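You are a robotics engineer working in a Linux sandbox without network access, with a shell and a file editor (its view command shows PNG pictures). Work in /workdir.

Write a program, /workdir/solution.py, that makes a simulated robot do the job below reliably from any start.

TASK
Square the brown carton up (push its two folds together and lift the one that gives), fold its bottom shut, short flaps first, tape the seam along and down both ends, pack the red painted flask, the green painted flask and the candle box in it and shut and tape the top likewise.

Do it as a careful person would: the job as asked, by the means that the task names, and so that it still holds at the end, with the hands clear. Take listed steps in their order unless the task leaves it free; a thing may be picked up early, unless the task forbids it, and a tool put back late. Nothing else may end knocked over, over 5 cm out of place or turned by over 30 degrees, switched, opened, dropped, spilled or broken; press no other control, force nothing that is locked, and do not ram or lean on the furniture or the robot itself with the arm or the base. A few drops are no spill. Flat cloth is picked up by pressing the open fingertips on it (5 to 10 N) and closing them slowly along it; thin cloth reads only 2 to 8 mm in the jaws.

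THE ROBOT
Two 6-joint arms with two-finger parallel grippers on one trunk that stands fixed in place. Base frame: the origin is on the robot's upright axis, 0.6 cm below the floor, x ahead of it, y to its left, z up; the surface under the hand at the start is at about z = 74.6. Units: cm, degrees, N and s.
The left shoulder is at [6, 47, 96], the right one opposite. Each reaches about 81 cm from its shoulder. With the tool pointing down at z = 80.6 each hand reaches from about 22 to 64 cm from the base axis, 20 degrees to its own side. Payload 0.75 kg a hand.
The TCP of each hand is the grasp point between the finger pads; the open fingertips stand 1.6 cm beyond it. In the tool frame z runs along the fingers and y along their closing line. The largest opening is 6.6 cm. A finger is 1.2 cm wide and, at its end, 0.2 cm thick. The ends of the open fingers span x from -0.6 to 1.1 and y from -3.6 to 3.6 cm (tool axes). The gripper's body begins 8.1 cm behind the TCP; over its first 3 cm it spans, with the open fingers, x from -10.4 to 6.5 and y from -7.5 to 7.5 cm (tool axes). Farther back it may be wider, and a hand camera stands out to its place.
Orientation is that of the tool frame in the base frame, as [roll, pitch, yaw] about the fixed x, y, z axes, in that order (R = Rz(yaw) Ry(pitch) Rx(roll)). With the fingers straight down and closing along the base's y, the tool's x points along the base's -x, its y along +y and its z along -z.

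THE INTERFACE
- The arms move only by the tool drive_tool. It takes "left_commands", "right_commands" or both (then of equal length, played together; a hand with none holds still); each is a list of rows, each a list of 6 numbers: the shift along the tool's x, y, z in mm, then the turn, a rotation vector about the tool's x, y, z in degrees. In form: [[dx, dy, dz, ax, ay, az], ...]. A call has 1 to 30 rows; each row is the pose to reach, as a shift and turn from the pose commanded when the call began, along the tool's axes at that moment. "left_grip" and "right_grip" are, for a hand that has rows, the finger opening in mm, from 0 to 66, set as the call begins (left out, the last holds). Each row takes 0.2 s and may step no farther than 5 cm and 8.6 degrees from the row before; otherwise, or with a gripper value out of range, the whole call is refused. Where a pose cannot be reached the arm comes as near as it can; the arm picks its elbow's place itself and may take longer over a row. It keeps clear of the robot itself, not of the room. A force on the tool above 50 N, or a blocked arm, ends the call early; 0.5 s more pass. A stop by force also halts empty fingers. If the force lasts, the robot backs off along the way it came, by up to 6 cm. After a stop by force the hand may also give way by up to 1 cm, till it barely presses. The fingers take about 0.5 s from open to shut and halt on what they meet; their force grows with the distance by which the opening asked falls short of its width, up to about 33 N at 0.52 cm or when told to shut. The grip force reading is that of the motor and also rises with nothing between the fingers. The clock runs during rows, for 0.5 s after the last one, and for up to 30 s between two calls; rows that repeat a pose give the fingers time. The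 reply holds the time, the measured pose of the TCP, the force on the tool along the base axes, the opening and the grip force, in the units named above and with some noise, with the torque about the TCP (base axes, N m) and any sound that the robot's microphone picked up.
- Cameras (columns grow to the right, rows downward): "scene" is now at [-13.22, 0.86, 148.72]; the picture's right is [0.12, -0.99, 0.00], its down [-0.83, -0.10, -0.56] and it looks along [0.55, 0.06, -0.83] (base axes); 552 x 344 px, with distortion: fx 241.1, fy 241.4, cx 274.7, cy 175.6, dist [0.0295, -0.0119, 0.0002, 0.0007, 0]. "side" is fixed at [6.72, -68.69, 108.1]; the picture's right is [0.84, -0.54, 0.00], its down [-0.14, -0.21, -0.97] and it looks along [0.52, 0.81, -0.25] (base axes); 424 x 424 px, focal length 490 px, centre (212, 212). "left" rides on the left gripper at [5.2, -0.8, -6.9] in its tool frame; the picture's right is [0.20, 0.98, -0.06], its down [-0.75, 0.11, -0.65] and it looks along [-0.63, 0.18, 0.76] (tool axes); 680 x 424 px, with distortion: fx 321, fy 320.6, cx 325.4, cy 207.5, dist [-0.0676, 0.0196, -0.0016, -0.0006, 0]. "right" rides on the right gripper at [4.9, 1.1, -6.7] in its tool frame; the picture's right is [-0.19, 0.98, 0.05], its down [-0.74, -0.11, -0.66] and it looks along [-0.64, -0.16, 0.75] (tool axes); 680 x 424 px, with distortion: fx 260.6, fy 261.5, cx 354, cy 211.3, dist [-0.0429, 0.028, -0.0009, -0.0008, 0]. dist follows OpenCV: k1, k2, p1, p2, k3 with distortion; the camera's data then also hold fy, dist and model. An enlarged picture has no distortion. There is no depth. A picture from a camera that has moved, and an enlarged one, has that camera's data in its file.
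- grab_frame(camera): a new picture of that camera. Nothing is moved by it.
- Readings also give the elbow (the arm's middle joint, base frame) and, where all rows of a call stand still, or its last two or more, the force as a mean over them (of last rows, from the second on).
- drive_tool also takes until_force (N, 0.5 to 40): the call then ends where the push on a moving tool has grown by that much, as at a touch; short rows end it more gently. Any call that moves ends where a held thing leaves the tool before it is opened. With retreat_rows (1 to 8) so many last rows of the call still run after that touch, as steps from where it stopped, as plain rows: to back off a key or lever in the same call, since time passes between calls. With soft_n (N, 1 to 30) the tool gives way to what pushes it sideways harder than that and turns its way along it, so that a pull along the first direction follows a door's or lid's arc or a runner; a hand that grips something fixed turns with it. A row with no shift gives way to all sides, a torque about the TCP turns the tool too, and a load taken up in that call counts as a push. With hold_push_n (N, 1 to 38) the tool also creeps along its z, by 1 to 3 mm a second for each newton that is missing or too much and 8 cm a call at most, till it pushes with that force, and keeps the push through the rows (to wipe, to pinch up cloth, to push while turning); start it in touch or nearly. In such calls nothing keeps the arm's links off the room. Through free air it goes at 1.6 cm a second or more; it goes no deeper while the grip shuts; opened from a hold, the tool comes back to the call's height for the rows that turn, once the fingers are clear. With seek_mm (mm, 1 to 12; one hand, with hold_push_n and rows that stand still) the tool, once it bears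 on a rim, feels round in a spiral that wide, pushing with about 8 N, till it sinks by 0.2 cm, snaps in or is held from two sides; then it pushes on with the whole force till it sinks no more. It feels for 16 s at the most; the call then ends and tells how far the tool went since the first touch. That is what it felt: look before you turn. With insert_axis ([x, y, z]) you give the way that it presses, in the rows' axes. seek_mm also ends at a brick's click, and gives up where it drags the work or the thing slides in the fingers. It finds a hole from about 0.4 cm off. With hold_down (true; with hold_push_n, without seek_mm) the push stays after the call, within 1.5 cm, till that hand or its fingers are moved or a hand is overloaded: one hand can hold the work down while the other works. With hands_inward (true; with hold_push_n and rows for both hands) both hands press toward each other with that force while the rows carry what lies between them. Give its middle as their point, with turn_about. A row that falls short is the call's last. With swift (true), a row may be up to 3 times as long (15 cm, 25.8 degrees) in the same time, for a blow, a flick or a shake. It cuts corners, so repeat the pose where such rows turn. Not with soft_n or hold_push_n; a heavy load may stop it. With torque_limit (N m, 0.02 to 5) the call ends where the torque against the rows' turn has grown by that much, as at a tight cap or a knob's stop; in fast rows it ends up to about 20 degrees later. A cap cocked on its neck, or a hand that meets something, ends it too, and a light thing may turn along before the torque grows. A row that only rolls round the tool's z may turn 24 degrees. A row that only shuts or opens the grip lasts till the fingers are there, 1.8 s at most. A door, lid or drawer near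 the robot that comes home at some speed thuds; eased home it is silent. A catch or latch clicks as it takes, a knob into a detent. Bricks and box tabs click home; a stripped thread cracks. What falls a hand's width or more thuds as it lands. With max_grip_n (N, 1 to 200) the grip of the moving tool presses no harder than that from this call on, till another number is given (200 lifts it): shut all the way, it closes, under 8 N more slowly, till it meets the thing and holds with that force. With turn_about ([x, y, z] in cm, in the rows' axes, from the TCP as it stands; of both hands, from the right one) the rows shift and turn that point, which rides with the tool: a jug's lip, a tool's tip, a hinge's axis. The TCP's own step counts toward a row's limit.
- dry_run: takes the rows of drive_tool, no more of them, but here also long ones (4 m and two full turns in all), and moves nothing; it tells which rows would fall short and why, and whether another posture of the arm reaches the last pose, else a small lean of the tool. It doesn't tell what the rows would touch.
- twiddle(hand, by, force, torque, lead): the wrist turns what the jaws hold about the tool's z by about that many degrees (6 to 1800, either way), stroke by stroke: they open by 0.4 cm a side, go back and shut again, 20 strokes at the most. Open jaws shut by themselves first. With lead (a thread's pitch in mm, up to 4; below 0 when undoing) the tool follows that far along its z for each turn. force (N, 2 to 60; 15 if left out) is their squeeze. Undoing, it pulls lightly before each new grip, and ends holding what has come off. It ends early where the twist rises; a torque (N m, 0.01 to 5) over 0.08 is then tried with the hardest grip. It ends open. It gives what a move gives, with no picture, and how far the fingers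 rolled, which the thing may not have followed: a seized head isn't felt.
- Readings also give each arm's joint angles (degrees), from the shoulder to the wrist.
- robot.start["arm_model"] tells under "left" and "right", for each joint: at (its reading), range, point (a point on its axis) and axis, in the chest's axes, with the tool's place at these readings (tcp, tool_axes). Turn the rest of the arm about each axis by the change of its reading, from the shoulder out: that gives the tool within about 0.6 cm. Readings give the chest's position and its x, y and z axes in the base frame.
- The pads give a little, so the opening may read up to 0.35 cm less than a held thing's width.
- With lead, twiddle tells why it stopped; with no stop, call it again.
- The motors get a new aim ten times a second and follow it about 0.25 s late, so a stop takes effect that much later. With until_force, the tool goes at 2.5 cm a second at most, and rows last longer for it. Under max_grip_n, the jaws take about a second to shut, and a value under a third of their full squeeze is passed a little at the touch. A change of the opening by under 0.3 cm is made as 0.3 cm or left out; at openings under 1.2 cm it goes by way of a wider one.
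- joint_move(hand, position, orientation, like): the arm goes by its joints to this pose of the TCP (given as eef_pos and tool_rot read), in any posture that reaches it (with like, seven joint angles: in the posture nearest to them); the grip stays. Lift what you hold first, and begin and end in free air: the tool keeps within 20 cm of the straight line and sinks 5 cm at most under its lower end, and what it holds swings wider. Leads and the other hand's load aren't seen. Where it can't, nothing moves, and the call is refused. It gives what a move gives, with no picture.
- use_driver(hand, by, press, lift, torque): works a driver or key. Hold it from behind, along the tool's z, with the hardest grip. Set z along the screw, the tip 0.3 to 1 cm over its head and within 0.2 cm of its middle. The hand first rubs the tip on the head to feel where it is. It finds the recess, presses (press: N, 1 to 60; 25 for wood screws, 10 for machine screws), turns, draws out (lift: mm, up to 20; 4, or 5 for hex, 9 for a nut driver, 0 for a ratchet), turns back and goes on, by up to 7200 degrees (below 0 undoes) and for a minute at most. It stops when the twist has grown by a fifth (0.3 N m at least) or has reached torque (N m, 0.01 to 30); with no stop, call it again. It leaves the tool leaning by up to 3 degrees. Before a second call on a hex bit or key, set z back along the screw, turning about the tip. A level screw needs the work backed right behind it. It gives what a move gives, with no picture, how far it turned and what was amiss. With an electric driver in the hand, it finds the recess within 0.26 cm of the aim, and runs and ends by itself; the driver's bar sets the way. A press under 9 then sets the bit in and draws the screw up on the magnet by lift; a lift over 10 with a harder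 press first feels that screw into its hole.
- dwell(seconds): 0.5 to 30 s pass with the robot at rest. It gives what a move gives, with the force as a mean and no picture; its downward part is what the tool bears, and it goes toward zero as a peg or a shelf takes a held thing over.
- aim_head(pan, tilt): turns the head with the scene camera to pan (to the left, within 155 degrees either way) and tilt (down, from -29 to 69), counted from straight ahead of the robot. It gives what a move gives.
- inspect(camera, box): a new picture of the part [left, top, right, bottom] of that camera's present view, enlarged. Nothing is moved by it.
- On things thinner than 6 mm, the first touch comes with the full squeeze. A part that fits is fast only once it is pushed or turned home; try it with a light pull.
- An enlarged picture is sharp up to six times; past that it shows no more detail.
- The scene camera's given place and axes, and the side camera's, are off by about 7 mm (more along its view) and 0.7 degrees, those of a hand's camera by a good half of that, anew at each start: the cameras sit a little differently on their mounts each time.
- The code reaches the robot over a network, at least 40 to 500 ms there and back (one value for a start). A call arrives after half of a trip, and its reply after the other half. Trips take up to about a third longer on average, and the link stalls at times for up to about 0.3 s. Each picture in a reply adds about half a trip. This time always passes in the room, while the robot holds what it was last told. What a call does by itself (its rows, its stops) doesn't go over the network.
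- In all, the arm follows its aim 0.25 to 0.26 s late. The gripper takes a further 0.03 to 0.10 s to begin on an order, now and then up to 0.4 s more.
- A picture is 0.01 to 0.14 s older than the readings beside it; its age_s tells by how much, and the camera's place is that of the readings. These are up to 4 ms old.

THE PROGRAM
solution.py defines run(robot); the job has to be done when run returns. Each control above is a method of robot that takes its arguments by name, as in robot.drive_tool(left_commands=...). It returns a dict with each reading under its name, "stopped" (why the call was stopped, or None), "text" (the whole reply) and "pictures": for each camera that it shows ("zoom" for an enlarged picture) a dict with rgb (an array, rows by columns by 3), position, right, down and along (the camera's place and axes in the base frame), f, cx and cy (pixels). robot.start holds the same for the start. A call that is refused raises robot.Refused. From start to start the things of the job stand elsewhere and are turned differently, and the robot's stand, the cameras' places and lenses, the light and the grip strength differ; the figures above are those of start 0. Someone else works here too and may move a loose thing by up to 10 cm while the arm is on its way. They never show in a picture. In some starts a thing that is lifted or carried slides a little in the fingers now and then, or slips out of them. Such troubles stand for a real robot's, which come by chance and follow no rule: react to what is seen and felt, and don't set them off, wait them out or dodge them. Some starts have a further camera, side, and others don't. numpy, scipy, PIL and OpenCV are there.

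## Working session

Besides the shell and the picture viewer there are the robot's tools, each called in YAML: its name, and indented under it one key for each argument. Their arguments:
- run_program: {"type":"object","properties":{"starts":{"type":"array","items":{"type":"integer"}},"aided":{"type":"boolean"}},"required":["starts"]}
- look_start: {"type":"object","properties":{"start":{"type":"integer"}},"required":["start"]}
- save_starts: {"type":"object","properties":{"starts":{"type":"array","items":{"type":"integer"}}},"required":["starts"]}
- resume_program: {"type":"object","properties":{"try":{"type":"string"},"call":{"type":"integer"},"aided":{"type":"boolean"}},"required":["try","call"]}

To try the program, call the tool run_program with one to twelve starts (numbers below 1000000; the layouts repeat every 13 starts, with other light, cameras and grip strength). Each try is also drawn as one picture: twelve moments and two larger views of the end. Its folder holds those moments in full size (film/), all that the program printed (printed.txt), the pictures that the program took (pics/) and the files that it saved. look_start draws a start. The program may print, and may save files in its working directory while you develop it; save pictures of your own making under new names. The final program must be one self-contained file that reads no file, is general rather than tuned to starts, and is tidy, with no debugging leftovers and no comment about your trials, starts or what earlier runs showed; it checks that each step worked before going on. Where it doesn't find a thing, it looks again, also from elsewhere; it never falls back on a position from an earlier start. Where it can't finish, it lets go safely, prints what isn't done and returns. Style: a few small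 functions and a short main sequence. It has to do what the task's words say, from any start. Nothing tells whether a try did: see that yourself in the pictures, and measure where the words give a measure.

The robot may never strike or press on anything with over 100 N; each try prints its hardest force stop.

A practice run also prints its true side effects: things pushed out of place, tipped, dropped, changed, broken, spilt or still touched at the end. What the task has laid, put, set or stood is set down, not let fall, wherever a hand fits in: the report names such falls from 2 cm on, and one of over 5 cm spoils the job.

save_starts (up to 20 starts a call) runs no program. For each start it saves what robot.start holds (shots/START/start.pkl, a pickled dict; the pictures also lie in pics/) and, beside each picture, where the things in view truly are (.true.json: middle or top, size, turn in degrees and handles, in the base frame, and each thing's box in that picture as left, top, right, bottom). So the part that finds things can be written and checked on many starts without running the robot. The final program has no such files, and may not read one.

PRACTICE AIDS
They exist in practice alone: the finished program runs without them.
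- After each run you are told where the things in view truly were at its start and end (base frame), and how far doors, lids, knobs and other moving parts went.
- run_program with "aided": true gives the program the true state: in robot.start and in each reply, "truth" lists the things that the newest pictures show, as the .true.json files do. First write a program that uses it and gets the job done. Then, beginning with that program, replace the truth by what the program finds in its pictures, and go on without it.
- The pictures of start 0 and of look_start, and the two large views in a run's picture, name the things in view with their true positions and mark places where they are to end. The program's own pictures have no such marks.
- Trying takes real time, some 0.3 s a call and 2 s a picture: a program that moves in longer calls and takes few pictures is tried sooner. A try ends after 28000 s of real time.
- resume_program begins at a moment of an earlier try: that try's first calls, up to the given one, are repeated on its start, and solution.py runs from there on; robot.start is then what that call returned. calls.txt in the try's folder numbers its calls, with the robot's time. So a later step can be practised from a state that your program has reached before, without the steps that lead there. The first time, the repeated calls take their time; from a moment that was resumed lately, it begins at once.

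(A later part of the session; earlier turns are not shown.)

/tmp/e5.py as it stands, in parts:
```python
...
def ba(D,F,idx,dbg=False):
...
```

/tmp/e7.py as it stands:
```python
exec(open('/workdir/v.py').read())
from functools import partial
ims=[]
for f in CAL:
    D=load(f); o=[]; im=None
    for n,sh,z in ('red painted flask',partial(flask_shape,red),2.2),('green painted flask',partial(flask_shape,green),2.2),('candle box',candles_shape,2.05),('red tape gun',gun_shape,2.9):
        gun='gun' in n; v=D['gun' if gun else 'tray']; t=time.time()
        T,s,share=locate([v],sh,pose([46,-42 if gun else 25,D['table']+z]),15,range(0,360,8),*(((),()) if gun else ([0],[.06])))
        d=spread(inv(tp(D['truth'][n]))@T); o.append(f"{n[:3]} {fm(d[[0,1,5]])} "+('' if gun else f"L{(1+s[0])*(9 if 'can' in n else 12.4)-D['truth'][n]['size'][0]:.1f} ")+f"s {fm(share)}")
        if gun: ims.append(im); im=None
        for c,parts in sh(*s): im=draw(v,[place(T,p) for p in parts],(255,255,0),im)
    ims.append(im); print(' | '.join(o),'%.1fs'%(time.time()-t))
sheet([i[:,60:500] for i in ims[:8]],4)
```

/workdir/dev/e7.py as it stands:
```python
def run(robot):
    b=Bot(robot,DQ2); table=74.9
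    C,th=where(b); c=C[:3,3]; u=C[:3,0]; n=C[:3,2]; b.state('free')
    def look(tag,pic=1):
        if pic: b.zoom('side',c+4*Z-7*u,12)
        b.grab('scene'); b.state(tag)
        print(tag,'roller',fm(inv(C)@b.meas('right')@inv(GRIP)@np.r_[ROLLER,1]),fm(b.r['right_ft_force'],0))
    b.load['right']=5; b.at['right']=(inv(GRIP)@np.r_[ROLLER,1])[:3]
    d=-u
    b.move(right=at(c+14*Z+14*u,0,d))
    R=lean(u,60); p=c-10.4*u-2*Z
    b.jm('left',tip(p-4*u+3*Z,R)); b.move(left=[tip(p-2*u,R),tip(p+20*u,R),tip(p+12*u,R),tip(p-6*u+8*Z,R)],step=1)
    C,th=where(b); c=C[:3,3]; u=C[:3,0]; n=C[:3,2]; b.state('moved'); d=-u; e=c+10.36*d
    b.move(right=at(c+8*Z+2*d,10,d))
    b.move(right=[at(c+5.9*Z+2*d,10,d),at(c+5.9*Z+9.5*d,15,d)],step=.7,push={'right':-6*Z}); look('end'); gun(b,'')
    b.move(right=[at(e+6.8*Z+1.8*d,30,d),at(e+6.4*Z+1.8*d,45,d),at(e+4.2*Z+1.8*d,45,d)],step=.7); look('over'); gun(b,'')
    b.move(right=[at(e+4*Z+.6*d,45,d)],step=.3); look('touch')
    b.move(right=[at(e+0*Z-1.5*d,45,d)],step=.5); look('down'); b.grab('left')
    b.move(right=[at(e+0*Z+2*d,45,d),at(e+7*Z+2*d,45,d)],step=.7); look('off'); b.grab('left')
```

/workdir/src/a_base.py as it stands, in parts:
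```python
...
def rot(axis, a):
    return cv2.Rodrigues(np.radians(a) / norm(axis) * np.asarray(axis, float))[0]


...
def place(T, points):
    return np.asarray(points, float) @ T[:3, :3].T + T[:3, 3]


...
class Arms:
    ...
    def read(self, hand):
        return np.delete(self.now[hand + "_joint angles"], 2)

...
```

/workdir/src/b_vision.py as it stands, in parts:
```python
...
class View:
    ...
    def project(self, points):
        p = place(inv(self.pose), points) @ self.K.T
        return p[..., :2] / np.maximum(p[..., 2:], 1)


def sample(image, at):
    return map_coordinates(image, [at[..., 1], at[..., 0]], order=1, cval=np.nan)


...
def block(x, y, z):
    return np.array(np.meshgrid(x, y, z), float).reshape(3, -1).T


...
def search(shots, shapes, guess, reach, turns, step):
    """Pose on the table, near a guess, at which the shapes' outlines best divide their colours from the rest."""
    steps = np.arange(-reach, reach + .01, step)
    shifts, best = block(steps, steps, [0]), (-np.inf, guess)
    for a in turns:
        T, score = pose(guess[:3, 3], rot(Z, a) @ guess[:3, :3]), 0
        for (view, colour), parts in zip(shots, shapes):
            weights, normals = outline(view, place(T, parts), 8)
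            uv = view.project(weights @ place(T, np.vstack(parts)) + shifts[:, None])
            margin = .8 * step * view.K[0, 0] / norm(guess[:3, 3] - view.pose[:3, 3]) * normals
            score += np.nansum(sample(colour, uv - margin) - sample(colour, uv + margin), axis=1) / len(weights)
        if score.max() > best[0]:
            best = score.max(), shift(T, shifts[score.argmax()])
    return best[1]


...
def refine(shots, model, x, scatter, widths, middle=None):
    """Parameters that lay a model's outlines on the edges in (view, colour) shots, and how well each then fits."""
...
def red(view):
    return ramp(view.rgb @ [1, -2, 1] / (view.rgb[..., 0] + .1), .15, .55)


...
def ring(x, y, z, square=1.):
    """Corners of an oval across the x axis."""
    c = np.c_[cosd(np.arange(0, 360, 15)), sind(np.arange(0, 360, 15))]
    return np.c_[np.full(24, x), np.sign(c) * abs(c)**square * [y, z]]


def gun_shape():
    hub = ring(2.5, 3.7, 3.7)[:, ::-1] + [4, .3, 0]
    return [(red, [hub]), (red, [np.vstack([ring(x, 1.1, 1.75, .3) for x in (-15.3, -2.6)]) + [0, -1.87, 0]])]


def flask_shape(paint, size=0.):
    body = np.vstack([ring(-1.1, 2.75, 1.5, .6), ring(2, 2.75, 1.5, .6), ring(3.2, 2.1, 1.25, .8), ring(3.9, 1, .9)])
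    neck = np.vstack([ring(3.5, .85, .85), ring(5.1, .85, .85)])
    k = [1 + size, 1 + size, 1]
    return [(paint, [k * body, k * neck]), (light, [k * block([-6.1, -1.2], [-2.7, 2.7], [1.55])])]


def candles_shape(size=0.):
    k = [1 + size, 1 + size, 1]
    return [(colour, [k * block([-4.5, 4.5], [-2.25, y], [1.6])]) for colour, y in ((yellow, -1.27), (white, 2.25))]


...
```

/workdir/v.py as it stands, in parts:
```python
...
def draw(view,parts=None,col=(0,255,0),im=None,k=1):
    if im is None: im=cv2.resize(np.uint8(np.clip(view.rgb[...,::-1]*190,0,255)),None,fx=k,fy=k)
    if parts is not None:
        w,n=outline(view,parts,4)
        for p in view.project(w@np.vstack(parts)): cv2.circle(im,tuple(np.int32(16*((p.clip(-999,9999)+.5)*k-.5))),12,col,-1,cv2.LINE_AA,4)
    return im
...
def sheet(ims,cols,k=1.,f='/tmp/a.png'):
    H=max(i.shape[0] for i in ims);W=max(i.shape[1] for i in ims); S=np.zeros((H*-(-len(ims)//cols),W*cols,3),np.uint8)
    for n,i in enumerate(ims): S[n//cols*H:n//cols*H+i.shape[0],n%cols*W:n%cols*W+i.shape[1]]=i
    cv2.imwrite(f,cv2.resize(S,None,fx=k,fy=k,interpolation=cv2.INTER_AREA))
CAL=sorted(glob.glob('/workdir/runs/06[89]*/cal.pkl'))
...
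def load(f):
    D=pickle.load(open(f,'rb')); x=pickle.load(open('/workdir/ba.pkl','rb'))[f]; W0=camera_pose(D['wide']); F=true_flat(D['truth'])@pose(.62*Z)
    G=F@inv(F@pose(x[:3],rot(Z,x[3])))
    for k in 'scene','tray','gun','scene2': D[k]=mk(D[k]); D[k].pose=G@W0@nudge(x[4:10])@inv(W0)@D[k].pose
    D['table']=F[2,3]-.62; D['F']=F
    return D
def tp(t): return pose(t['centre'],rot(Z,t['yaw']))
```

View /tmp/a.png

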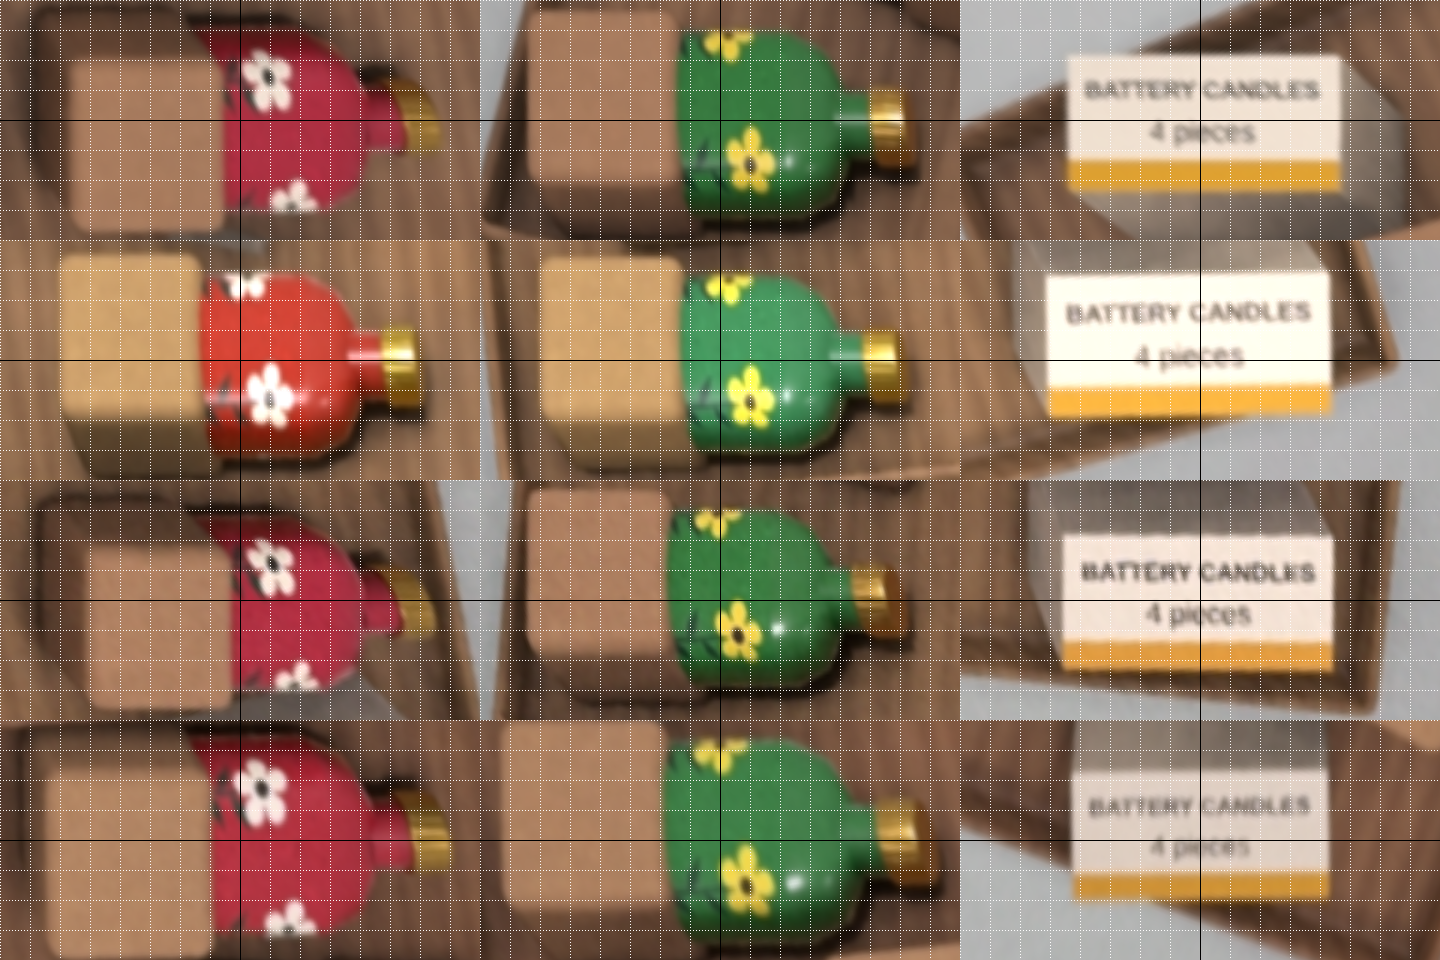

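```bash
cd /workdir && sed -i 's/weights, normals = outline(view, place(T, parts), 8)/weights, normals = outline(view, [place(T, part) for part in parts], 8)/' src/b_vision.py; export OMP_NUM_THREADS=1 OPENBLAS_NUM_THREADS=1; python3 /tmp/e7.py
```

```text
red -0.1,0.1,-1.8 L0.3 s 0.3,0.8 | gre 0.1,-0.3,1.4 L-0.0 s 0.5,0.5 | can 0.0,-0.0,-0.2 L-0.0 s 1.0,1.0 | red -0.4,0.6,2.5 s 1.0,0.5 0.5s
red 0.2,-0.2,1.4 L0.1 s 0.4,0.7 | gre 0.2,-0.1,0.9 L0.1 s 0.5,0.6 | can -0.4,0.4,1.0 L-0.0 s 1.0,1.0 | red -0.5,0.4,2.0 s 1.0,0.5 0.5s
red -0.1,0.1,-1.8 L0.2 s 0.3,0.9 | gre 0.1,0.2,-1.5 L0.4 s 0.4,1.0 | can 0.0,-0.1,0.1 L0.0 s 1.0,1.0 | red -0.3,0.5,2.6 s 1.0,0.5 0.6s
red -0.3,0.2,-1.8 L0.2 s 0.3,0.8 | gre -0.2,0.1,-2.3 L0.2 s 0.3,0.7 | can -0.1,-0.0,-0.1 L-0.0 s 1.0,1.0 | red -0.4,0.5,2.5 s 1.0,0.4 0.7s
red -0.2,0.0,-2.0 L0.4 s 0.4,1.0 | gre -0.5,11.9,-89.3 L0.2 s 0.0,0.9 | can -0.1,-0.2,-0.4 L0.1 s 0.9,1.0 | red -0.4,0.5,2.4 s 1.0,0.5 0.7s
red -0.2,0.1,-0.5 L0.2 s 0.3,0.7 | gre 0.1,-0.0,1.3 L-0.2 s 0.5,0.5 | can -0.0,0.0,-0.1 L-0.0 s 0.7,1.0 | red -0.2,0.5,2.7 s 1.0,0.5 0.7s
```

```bash
cd /workdir && cat > /tmp/e8.py <<'E'
exec(open('/workdir/v.py').read())
ims=[]
for f in CAL[0],CAL[4],CAL[5]:
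    D=load(f)
    for n,sh,k in ('green painted flask',flask_shape(green),'tray'),('red tape gun',gun_shape(),'gun'):
        v=D[k]; T=tp(D['truth'][n]); im=None
        for c,parts in sh: im=draw(v,[place(T,p) for p in parts],(255,255,0),im,3)
        c=np.int32(3*v.project(T[:3,3]-(3*T[:3,0] if k=='gun' else 0))).clip(330,None); r=150 if k=='tray' else 330; ims.append(im[c[1]-r:c[1]+r,c[0]-300:c[0]+300])
sheet([np.vstack(ims[i:i+2]) for i in(0,2,4)],3,.9)
E
python3 /tmp/e8.py
```

```text
(no output)
```

View /tmp/a.png

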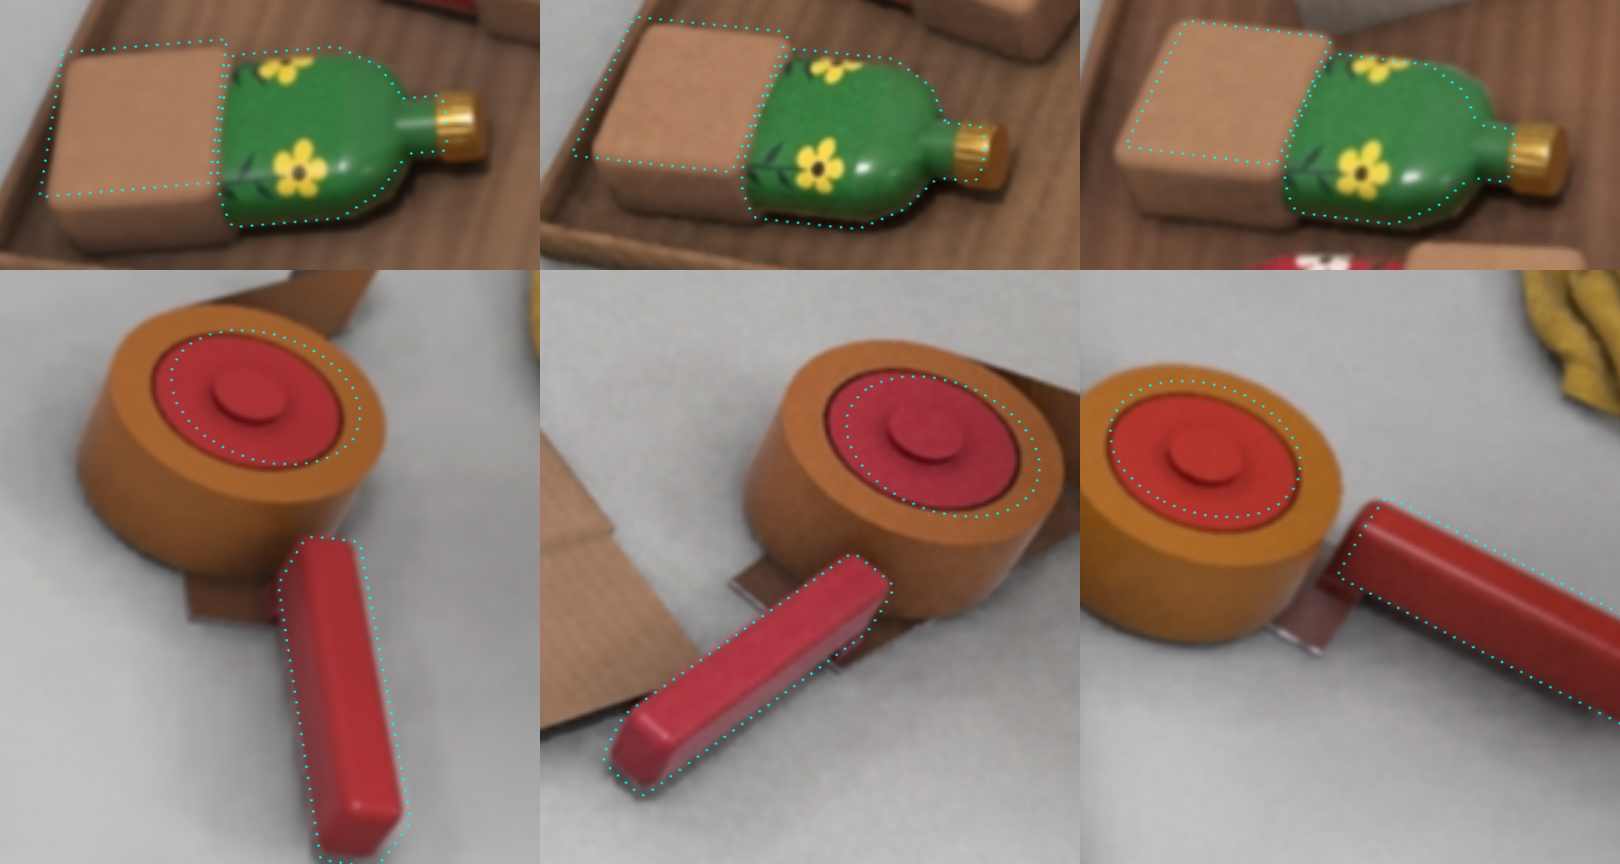

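```bash
cd /workdir && export OMP_NUM_THREADS=1 OPENBLAS_NUM_THREADS=1; cat > /tmp/e8.py <<'E'
exec(open('/workdir/v.py').read())
DS=[load(f) for f in CAL]
shots=[(D['gun'],red(D['gun'])) for D in DS for _ in(0,1)]
def model(x):
    o=[]
    for D in DS:
        T=tp(D['truth']['red tape gun'])
        o+=[[place(T,ring(x[0],x[1],x[1])[:,::-1]+[x[2],x[3],0])],[place(T,np.vstack([ring(a,x[6],x[7],.3) for a in x[4:6]])+[0,x[8],x[9]])]]
    return o
x,s=refine(shots,model,np.array([2.5,3.7,4,.3,-15.3,-2.6,1.1,1.75,-1.87,0]),np.ones(10),(12,8,5,3,3)); print(x,s)
L=[(D,n,c) for D in DS for n,c in(('red painted flask',red),('green painted flask',green))]
shots=[(D['tray'],k(D['tray'])) for D,n,c in L for k in(c,light)]
def model(x):
    o=[]
    for D,n,c in L:
        T=tp(D['truth'][n]); s=D['truth'][n]['size'][0]/12.4; k=[s,s,1]
        body=np.vstack([ring(x[0],x[1],x[2],.7),ring(x[3],x[1],x[2],.7),ring(3.2,x[4],x[5],.8),ring(x[6],1,.9)]); neck=np.vstack([ring(3.5,x[7],x[7]),ring(x[8],x[7],x[7])])
        o+=[[place(T,k*body),place(T,k*neck)],[place(T,k*block(x[9:11],[-x[11],x[11]],[x[12]]))]]
    return o
x,s=refine(shots,model,np.array([-1.1,2.75,1.5,2,2.1,1.25,3.9,.85,5.1,-6.1,-1.2,2.7,1.55]),np.ones(13)*.3,(8,5,3,3)); print(x,s)
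E
python3 /tmp/e8.py
```

```text
[  2.4    3.72   3.71   0.99 -15.    -2.36   1.05   1.62  -1.74  -0.04] [1.   0.95 1.   0.93 1.   0.95 1.   0.67 1.   0.93 1.   0.86]
[-1.07  2.58  1.47  2.19  2.28  1.33  4.1   0.85  4.97 -6.12 -1.17  2.86  1.19] [0.61 0.93 0.76 0.54 0.76 0.93 0.79 0.78 0.58 0.96 0.45 1.   0.53 0.81 0.63 0.77 0.55 0.95 0.72 0.84 0.44 0.79 0.7  0.85]
```

```bash
cd /workdir && python3 - <<'E'
s=open('src/b_vision.py').read()
a=s.index('def gun_shape'); b=s.index('def candles_shape')
s=s[:a]+'''def gun_shape():
    hub = ring(2.4, 3.72, 3.72)[:, ::-1] + [3.7, 1, 0]
    handle = np.vstack([ring(x, 1.05, 1.62, .3) for x in (-15, -2.35)]) + [0, -1.75, 0]
    return [(red, [hub]), (red, [handle])]


def flask_shape(paint, size=0.):
    body = np.vstack([ring(*r) for r in ((-1.1, 2.6, 1.45, .7), (2.2, 2.6, 1.45, .7), (3.2, 2.3, 1.3, .8), (4.1, 1, .9))])
    neck = np.vstack([ring(3.5, .85, .85), ring(5, .85, .85)])
    k = [1 + size, 1 + size, 1]
    return [(paint, [k * body, k * neck]), (light, [k * block([-6.1, -1.2], [-2.85, 2.85], [1.2])])]


'''+s[b:]
s=s.replace("rot(Z, a) @ guess[:3, :3]), 0\n","rot(Z, a) @ guess[:3, :3]), 1\n")
s=s.replace("            score += np.nansum(sample(colour, uv - margin) - sample(colour, uv + margin), axis=1) / len(weights)\n","            contrast = np.nan_to_num(sample(colour, uv - margin) - sample(colour, uv + margin))\n            score = score * np.maximum(contrast.mean(1), .01)\n")
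open('src/b_vision.py','w').write(s)
E
export OMP_NUM_THREADS=1 OPENBLAS_NUM_THREADS=1; python3 /tmp/e7.py; for r in 011 014 015; do echo == $r; cut -c1-150 runs/${r}_*/printed.txt | head -16; done
```

```text
red -0.0,0.0,-0.2 L0.1 s 0.6,0.9 | gre 0.1,-0.1,0.5 L-0.0 s 0.8,0.8 | can 0.0,-0.0,-0.2 L-0.0 s 1.0,1.0 | red 0.0,0.0,0.0 s 1.0,0.9 0.5s
red 0.1,-0.1,0.3 L0.0 s 0.8,1.0 | gre 0.1,-0.1,0.0 L0.1 s 0.8,0.8 | can -0.4,0.4,1.0 L-0.0 s 1.0,1.0 | red -0.1,-0.1,-0.3 s 1.0,0.9 0.6s
red -0.0,0.0,-0.3 L-0.0 s 0.6,1.0 | gre 0.0,0.0,-0.2 L0.0 s 0.6,1.0 | can 0.0,-0.1,0.1 L0.0 s 1.0,1.0 | red 0.0,-0.0,0.1 s 1.0,1.0 0.7s
red -0.1,0.0,-0.3 L-0.0 s 0.5,0.9 | gre -0.1,0.0,-0.8 L0.0 s 0.6,0.8 | can -0.1,-0.0,-0.1 L-0.0 s 1.0,1.0 | red 0.0,0.0,0.2 s 1.0,0.6 0.7s
red -0.1,-0.1,0.0 L0.1 s 0.6,1.0 | gre -0.0,0.1,0.3 L0.0 s 0.8,0.9 | can -0.1,-0.2,-0.4 L0.1 s 0.9,1.0 | red -0.0,0.0,0.2 s 1.0,0.9 0.7s
red -0.1,0.1,0.5 L0.1 s 0.6,0.9 | gre 0.0,0.1,1.2 L-0.0 s 0.8,0.8 | can -0.0,0.0,-0.1 L-0.0 s 0.7,1.0 | red 0.0,-0.1,-0.5 s 1.0,0.9 0.7s
== 011
 l p 44.9,10.1,76.4 e -0.3,0.1,-0.1 F -4,4,14 g 4.82
 r p 44.9,-29.8,76.8 e -0.3,-0.0,-0.3 F -3,-0,2 g 5.0
 l p 44.9,10.0,76.5 e -0.3,0.0,-0.1 F -4,4,12 g 4.82
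 r p 45.2,-26.4,76.8 e 0.0,-0.2,-0.3 F -5,-4,3 g 5.0
0 C 45.2,-0.5,75.1 -90.0 0 W 2,178,2 bot 0,-0,0,0 top 0,-,0,0
10 l p 45.4,10.4,76.5 e 0.2,0.3,-0.0 F 6,-3,-2 g 5.0
10 r p 45.2,-26.2,79.1 e 0.0,-0.4,-0.3 F 7,-0,-6 g 5.0
10 C 45.8,-0.2,75.8 -90.0 3 W 2,178,2 bot 0,-0,0,0 top 0,-,0,0
20 l p 45.6,10.7,76.5 e 0.4,0.4,0.1 F 5,1,2 g 5.04
20 r p 45.3,-25.9,81.3 e 0.1,-0.8,-0.2 F 6,0,-5 g 5.0
20 C 45.9,0.0,76.6 -90.0 7 W 2,178,2 bot 0,-0,0,0 top 0,-,0,0
40 l p 45.9,9.7,76.5 e 0.7,1.2,-0.2 F -1,5,6 g 5.04
40 r p 45.4,-26.6,85.2 e 0.2,-0.7,-0.1 F 8,-2,-4 g 5.0
40 C 46.2,-1.1,77.9 -90.0 14 W 2,178,2 bot 0,-0,0,0 top 0,-,0,0
60 l p 47.2,8.7,76.4 e 2.0,3.1,-0.7 F -14,26,12 g 5.15
60 r p 45.9,-27.0,87.9 e 0.7,-1.7,-0.2 F 2,-8,4 g 5.0
== 014
 l p 45.0,9.8,76.5 e -0.2,0.1,-0.3 F -0,0,2 g 5.0
 r p 44.9,-29.9,76.7 e -0.3,-0.1,-0.4 F -1,-1,3 g 5.0
 l p 45.4,10.3,76.5 e 0.2,0.6,-0.3 F 0,4,4 g 5.0
 r p 45.6,-26.7,76.7 e 0.4,-1.2,-0.3 F -5,-8,3 g 5.0
0 C 45.3,-0.7,75.1 -90.0 0 W 2,178,2 bot 0,-0,0,0 top 0,-,0,0
8 l p 45.5,10.4,76.5 e 0.3,0.7,-0.3 F 1,3,4 g 5.0
8 r p 45.6,-26.6,78.5 e 0.4,-1.0,-0.2 F -1,-5,-6 g 5.0
8 C 45.3,-0.7,75.5 -90.0 2 W 2,178,2 bot 0,-0,0,0 top 0,-,0,0
20 l p 45.5,10.4,76.5 e 0.3,0.7,-0.3 F 0,3,3 g 5.0
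20 r p 45.6,-26.3,81.0 e 0.4,-1.3,-0.2 F 1,-4,-5 g 5.0
20 C 45.3,-0.6,76.2 -90.0 6 W 2,178,2 bot 0,-0,0,0 top 0,-,0,0
35 l p 45.5,10.5,76.4 e 0.3,0.8,-0.3 F 0,3,2 g 5.0
35 r p 45.6,-25.5,83.9 e 0.4,-1.2,-0.1 F -0,-4,-4 g 5.0
35 C 45.3,-0.5,77.0 -90.0 11 W 2,178,2 bot 0,-0,0,0 top 0,-,0,0
55 l p 46.0,11.2,76.2 e 0.8,1.5,-0.6 F -1,7,3 g 5.0
55 r p 46.8,-23.6,87.0 e 1.6,-3.2,-0.2 F -7,-15,3 g 5.0
== 015
a l p 45.3,10.5,91.5 e 0.1,0.0,0.1 F -5,4,1 g 6.59
a r p 45.2,-30.2,91.2 e 0.0,0.1,-0.2 F 9,2,-1 g 6.59
b l p 45.1,9.8,79.1 e -0.1,0.1,-0.3 F 0,0,3 g 5.0
b r p 45.1,-29.8,79.1 e -0.1,-0.0,-0.3 F 2,0,2 g 5.0
c l p 45.1,9.9,76.5 e -0.1,0.1,-0.2 F 1,0,2 g 5.0
c r p 44.9,-29.8,76.8 e -0.3,-0.0,-0.3 F 1,0,3 g 5.0
d l p 45.6,10.5,76.5 e 0.4,0.7,-0.3 F 1,4,4 g 5.0
d r p 45.7,-26.6,76.7 e 0.5,-1.3,-0.4 F -5,-8,2 g 5.0
(10, -2.5) l p 45.6,10.5,76.5 e 0.4,0.7,-0.3 F 1,3,4 g 5.0
(10, -2.5) r p 45.6,-26.3,79.1 e 0.4,-1.3,-0.4 F 0,-5,-6 g 5.0
(10, -2.5) C 45.2,-0.6,75.8 -90.0 4 W 2,178,2 bot 0,-0,0,0 top 0,-,0,0
(12, -4) l p 46.0,11.1,76.3 e 0.8,1.3,-0.5 F -0,6,3 g 5.0
(12, -4) r p 46.1,-25.7,79.5 e 0.9,-2.2,-0.4 F -5,-10,-0 g 5.0
(12, -4) C 45.6,0.0,75.9 -90.0 5 W 2,178,2 bot 0,-0,0,0 top 0,-,0,0
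(12, -5) l p 46.2,11.4,76.2 e 1.0,1.7,-0.5 F -1,8,4 g 5.0
(12, -5) r p 46.4,-25.4,79.4 e 1.2,-2.9,-0.5 F -5,-13,2 g 5.0
```

```bash
cd /workdir
cp /tmp/e5.py dev/ba.py; cp /tmp/e7.py dev/items.py; for r in 016 017 018 019; do echo == $r; sed -n '/^def run/,$p' runs/${r}_*/solution.py | cut -c1-220 | head -24; grep " C " runs/${r}_*/printed.txt | cut -c1-50 | tr '\n' ';'; done
```

```text
== 016
def run(robot):
    b=Bot(robot,DQ2)
    b.move(right=shift(b.cmd['right'],3*Z),left=shift(b.cmd['left'],.6*Z+.5*Y))
    b.grab('scene'); b.state('free')
    t=b.truth['brown carton']; c=np.array(t['centre']); c[2]=74.9
    u=rot(Z,t['yaw'])@X; v=np.cross(Z,u)
    P=lambda a,bb,z: c+a*u+bb*v+z*Z
    RL=lambda a:aim(u*sind(a)-Z*cosd(a),-v); RR=lambda a:aim(-u*sind(a)-Z*cosd(a),-v)
    def look(tag,pic=True):
        b.show(tag,['right']); b.zoom('side',P(0,0,8),18); b.state(tag)
    look(0)
    b.move(right=tip(P(20,0,13),RR(45)),left=tip(P(-11.3,0,2.5),RL(38)))
    b.move(right=tip(P(18.5,0,10.5),RR(45)))
    for a in(75,90,100):
        b.move(right=tip(P(10.8+12.5*cosd(a),0,12.5*sind(a)),RR(45)),step=.7); look(a)
        b.move(right=shift(b.cmd['right'],3*u)); look('rel')
free C 45.4,-0.1,77.0 -90.0 3 W 65,115,65 bot 0,-0;0 C 45.4,-0.1,77.0 -90.0 3 W 65,115,65 bot 0,-0,0,;75 C 45.4,1.3,77.1 -91.0 11 W 76,104,76 bot 0,-0,0;rel C 45.4,1.3,77.3 -92.0 12 W 67,113,67 bot 0,1,3;90 C 45.3,1.3,77.2 -92.0 12 W 96,84,96 bot 0,1,1,0;rel C 45.3,1.3,77.3 -92.0 12 W 84,96,84 bot 0,1,2,;100 C 44.8,0.9,77.3 -92.0 12 W 111,69,111 bot 0,1,;rel C 44.4,0.2,77.2 -91.0 12 W 101,79,101 bot 0,1,;== 017
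def run(robot):
    b=Bot(robot,DQ2)
    b.move(right=shift(b.cmd['right'],3*Z-5*Y))
    b.move(left=shift(b.cmd['left'],6*Z+3*Y))
    b.grab('scene'); b.state('free')
    t=b.truth['brown carton']; c=np.array(t['centre']); c[2]=74.9
    u=rot(Z,t['yaw'])@X; v=np.cross(Z,u)
    P=lambda a,bb,z: c+a*u+bb*v+z*Z
    RL=lambda a:aim(u*sind(a)-Z*cosd(a),-v); RR=lambda a:aim(-u*sind(a)-Z*cosd(a),-v)
    def look(tag,pic=True):
        b.show(tag); b.zoom('side',P(0,0,8),18); b.state(tag)
    b.jm('left',tip(P(-12,0,7),RL(42))); b.jm('right',tip(P(21,0,13),RR(60)))
    look(0)
    b.move(right=tip(P(19.5,0,10.5),RR(60)),left=tip(P(-11.2,0,2.5),RL(42)))
    for a in(75,90,98):
        b.move(right=tip(P(10.4+12.5*cosd(a),0,12.5*sind(a)),RR(60)),step=.7); look(a)
        b.move(right=shift(b.cmd['right'],5*u)); look('rel')
    b.move(left=shift(b.cmd['left'],10*Z+3*Y))
free C 44.9,-1.6,75.1 -91.0 0 W 14,166,14 bot -0,-;0 C 44.9,-1.6,75.1 -91.0 0 W 14,166,14 bot -0,-0,1;75 C 44.9,-1.6,75.1 -91.0 0 W 14,166,14 bot -0,-0,;rel C 44.9,-1.6,75.1 -91.0 0 W 14,166,14 bot -0,-0;90 C 44.9,-1.6,75.1 -91.0 0 W 14,166,14 bot -0,-0,;rel C 44.9,-1.6,75.1 -91.0 0 W 14,166,14 bot -0,-0;98 C 44.9,-1.6,75.1 -91.0 0 W 14,166,14 bot -0,-0,;rel C 44.9,-1.6,75.1 -91.0 0 W 14,166,14 bot -0,-0;== 018
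def run(robot):
    b=Bot(robot,DQ2)
    c=np.array([45.2,-2.1,74.9]); u=-Y; v=X
    P=lambda a,bb,z: c+a*u+bb*v+z*Z
    RL=lambda a:aim(u*sind(a)-Z*cosd(a),-v); RR=lambda a:aim(-u*sind(a)-Z*cosd(a),-v)
    assume(b,'right',tip(P(9.75,0,13.45),RR(0))); assume(b,'left',tip(P(-11,0,2.35),RL(38)))
    def look(tag,pic=True):
        b.show(tag,['right']); b.zoom('side',P(-3,0,8),18); b.state(tag)
    b.move(left=[tip(P(-12.5,0,2.35),RL(38)),tip(P(-17,0,8),RL(38)),tip(P(-28,0,18),RL(38))],step=1); look('left away')
    for a in(105,120,135):
        b.move(right=tip(P(8.5+15*cosd(a),0,15*sind(a)-.5),RR(0)),step=.7); look(a)
    for a in(120,105,90):
        b.move(right=tip(P(8.5+15*cosd(a),0,15*sind(a)+.5),RR(0)),step=.7); look(a)
    b.move(right=shift(b.cmd['right'],5*Z)); look('rel')
    b.note(robot.dwell(seconds=20)); look('20s')
left away C 45.4,0.4,75.1 -86.0 0 W 81,99,81 bot 0;105 C 45.4,0.4,75.2 -86.0 1 W 105,75,105 bot 0,-0,;120 C 44.9,-1.7,75.1 -86.0 0 W 129,51,129 bot 0,-0;135 C 44.9,-1.8,75.1 -86.0 0 W 135,45,135 bot 0,-0;120 C 44.6,-1.8,75.1 -86.0 0 W 127,53,127 bot 0,-0;105 C 44.6,-1.4,75.1 -88.0 0 W 111,69,111 bot 0,-0;90 C 44.6,-1.4,75.1 -88.0 0 W 96,84,96 bot 0,-0,1,;rel C 44.6,-1.4,75.1 -88.0 0 W 83,97,83 bot 0,-0,1;20s C 44.6,-1.4,75.1 -88.0 0 W 83,97,83 bot 0,-0,1;== 019
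def run(robot):
    b=Bot(robot,DQ2); table=74.9
    C,th=where(b); u=C[:3,0]; v=C[:3,1]; c=C[:3,3]; o=c-7.5*cosd(th)*u; o[2]=table
    def top(a,dz): return tip(o+u*(8.5+15*cosd(a))+Z*(.72+15*sind(a)+dz),lean(-u,20))
    b.jm('right',top(th,3))
    b.move(right=top(th,-1.2),step=.7)
    b.move(right=[top(a,-1.2 if a<125 else -.3) for a in(95,105,115,125,135,141)],step=.7); b.grab('scene'); b.state('over'); b.show('',['right'])
    b.move(right=[top(a,.3) for a in(130,120,110,100,90)]+[top(90,4)],step=1)
    C,th=where(b); b.state('rel'); u=C[:3,0]; c=C[:3,3]
    quarter(b,c,-u,10.4,np.array([44,-8,table+12.2]),Y,1,table)
    b.zoom('side',[44,-8,87],20); b.state('end')
over C 45.4,-0.4,75.1 -89.0 0 W 135,45,135 bot 0,-;rel C 44.5,-1.6,75.1 -88.0 0 W 89,91,89 bot -,-0,1;up C 29.6,-4.6,87.1 -64.0 90 W 63,117,63 bot 0,0,1;down C 29.4,-5.4,87.1 -64.0 90 W 66,114,66 bot 0,0;end C 29.3,-5.4,87.1 -64.0 90 W 67,113,67 bot 0,0,;
```

```bash
cd /workdir && cat >> v.py <<'E'
def shot_truth(n):
    t={}
    for f in glob.glob(f'/workdir/shots/{n}/pics/*.true.json'):
        d=json.load(open(f)); d=d if isinstance(d,list) else [v for v in d.values() if isinstance(v,list)][0]
        for v in d: t[v['name'].replace('brown carton ','')]=v
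    for f in glob.glob('/workdir/runs/*/cal.pkl'):
        if int(f.split('start')[1].split('/')[0])==n: t={**pickle.load(open(f,'rb'))['truth'],**t}
    return t
E
cat > /tmp/e9.py <<'E'
exec(open('/workdir/v.py').read())
ims=[]; L={}
for n in range(13):
    t=L[n]=shot_truth(n); im=np.full((260,440,3),255,np.uint8)
    def poly(T,p,c): q=place(T,p); cv2.fillConvexPoly(im,cv2.convexHull(np.int32(np.c_[(48-q[:,1])*4,(78-q[:,0])*4])),c)
    C=tp(t['brown carton']); poly(C,block([-10,25],[-12.1,12.1],[0]),(120,170,210))
    if 'order tray' in t: s=t['order tray']['size']; poly(tp(t['order tray']),block([-s[0]/2,s[0]/2],[-s[1]/2,s[1]/2],[0]),(60,90,130))
    for k,v in t.items():
        if 'flask' in k or 'candle' in k: s=v['size']; poly(tp(v),block([-s[0]/2,s[0]/2],[-s[1]/2,s[1]/2],[0]),(0,200,0))
    if 'red tape gun' in t:
        G=tp(t['red tape gun']); poly(G,ring(0,5.4,5.4)[:,::-1]+[3.7,1,0],(0,120,255)); poly(G,block([-15,-2],[-2.8,-.7],[0]),(0,0,255)); poly(G,np.array([[15.3,-5,0],[14,-6.2,0],[0,-4,0],[7,4,0]]),(0,120,255))
    poly(C,block([-13.3,-10],[-3,3],[0]),(255,0,0)); poly(C,block([25,29],[-2,2],[0]),(255,0,0)); cv2.circle(im,(int(51.3*4),int(39*4)),3,0,-1)
    cv2.putText(im,f"{n} {t['brown carton']['yaw']}",(5,20),0,.6,0); im[-1]=im[:,-1]=0; ims.append(im)
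pickle.dump(L,open('/workdir/layouts.pkl','wb')); sheet(ims,4,.9)
E
python3 /tmp/e9.py
```

```text
(no output)
```

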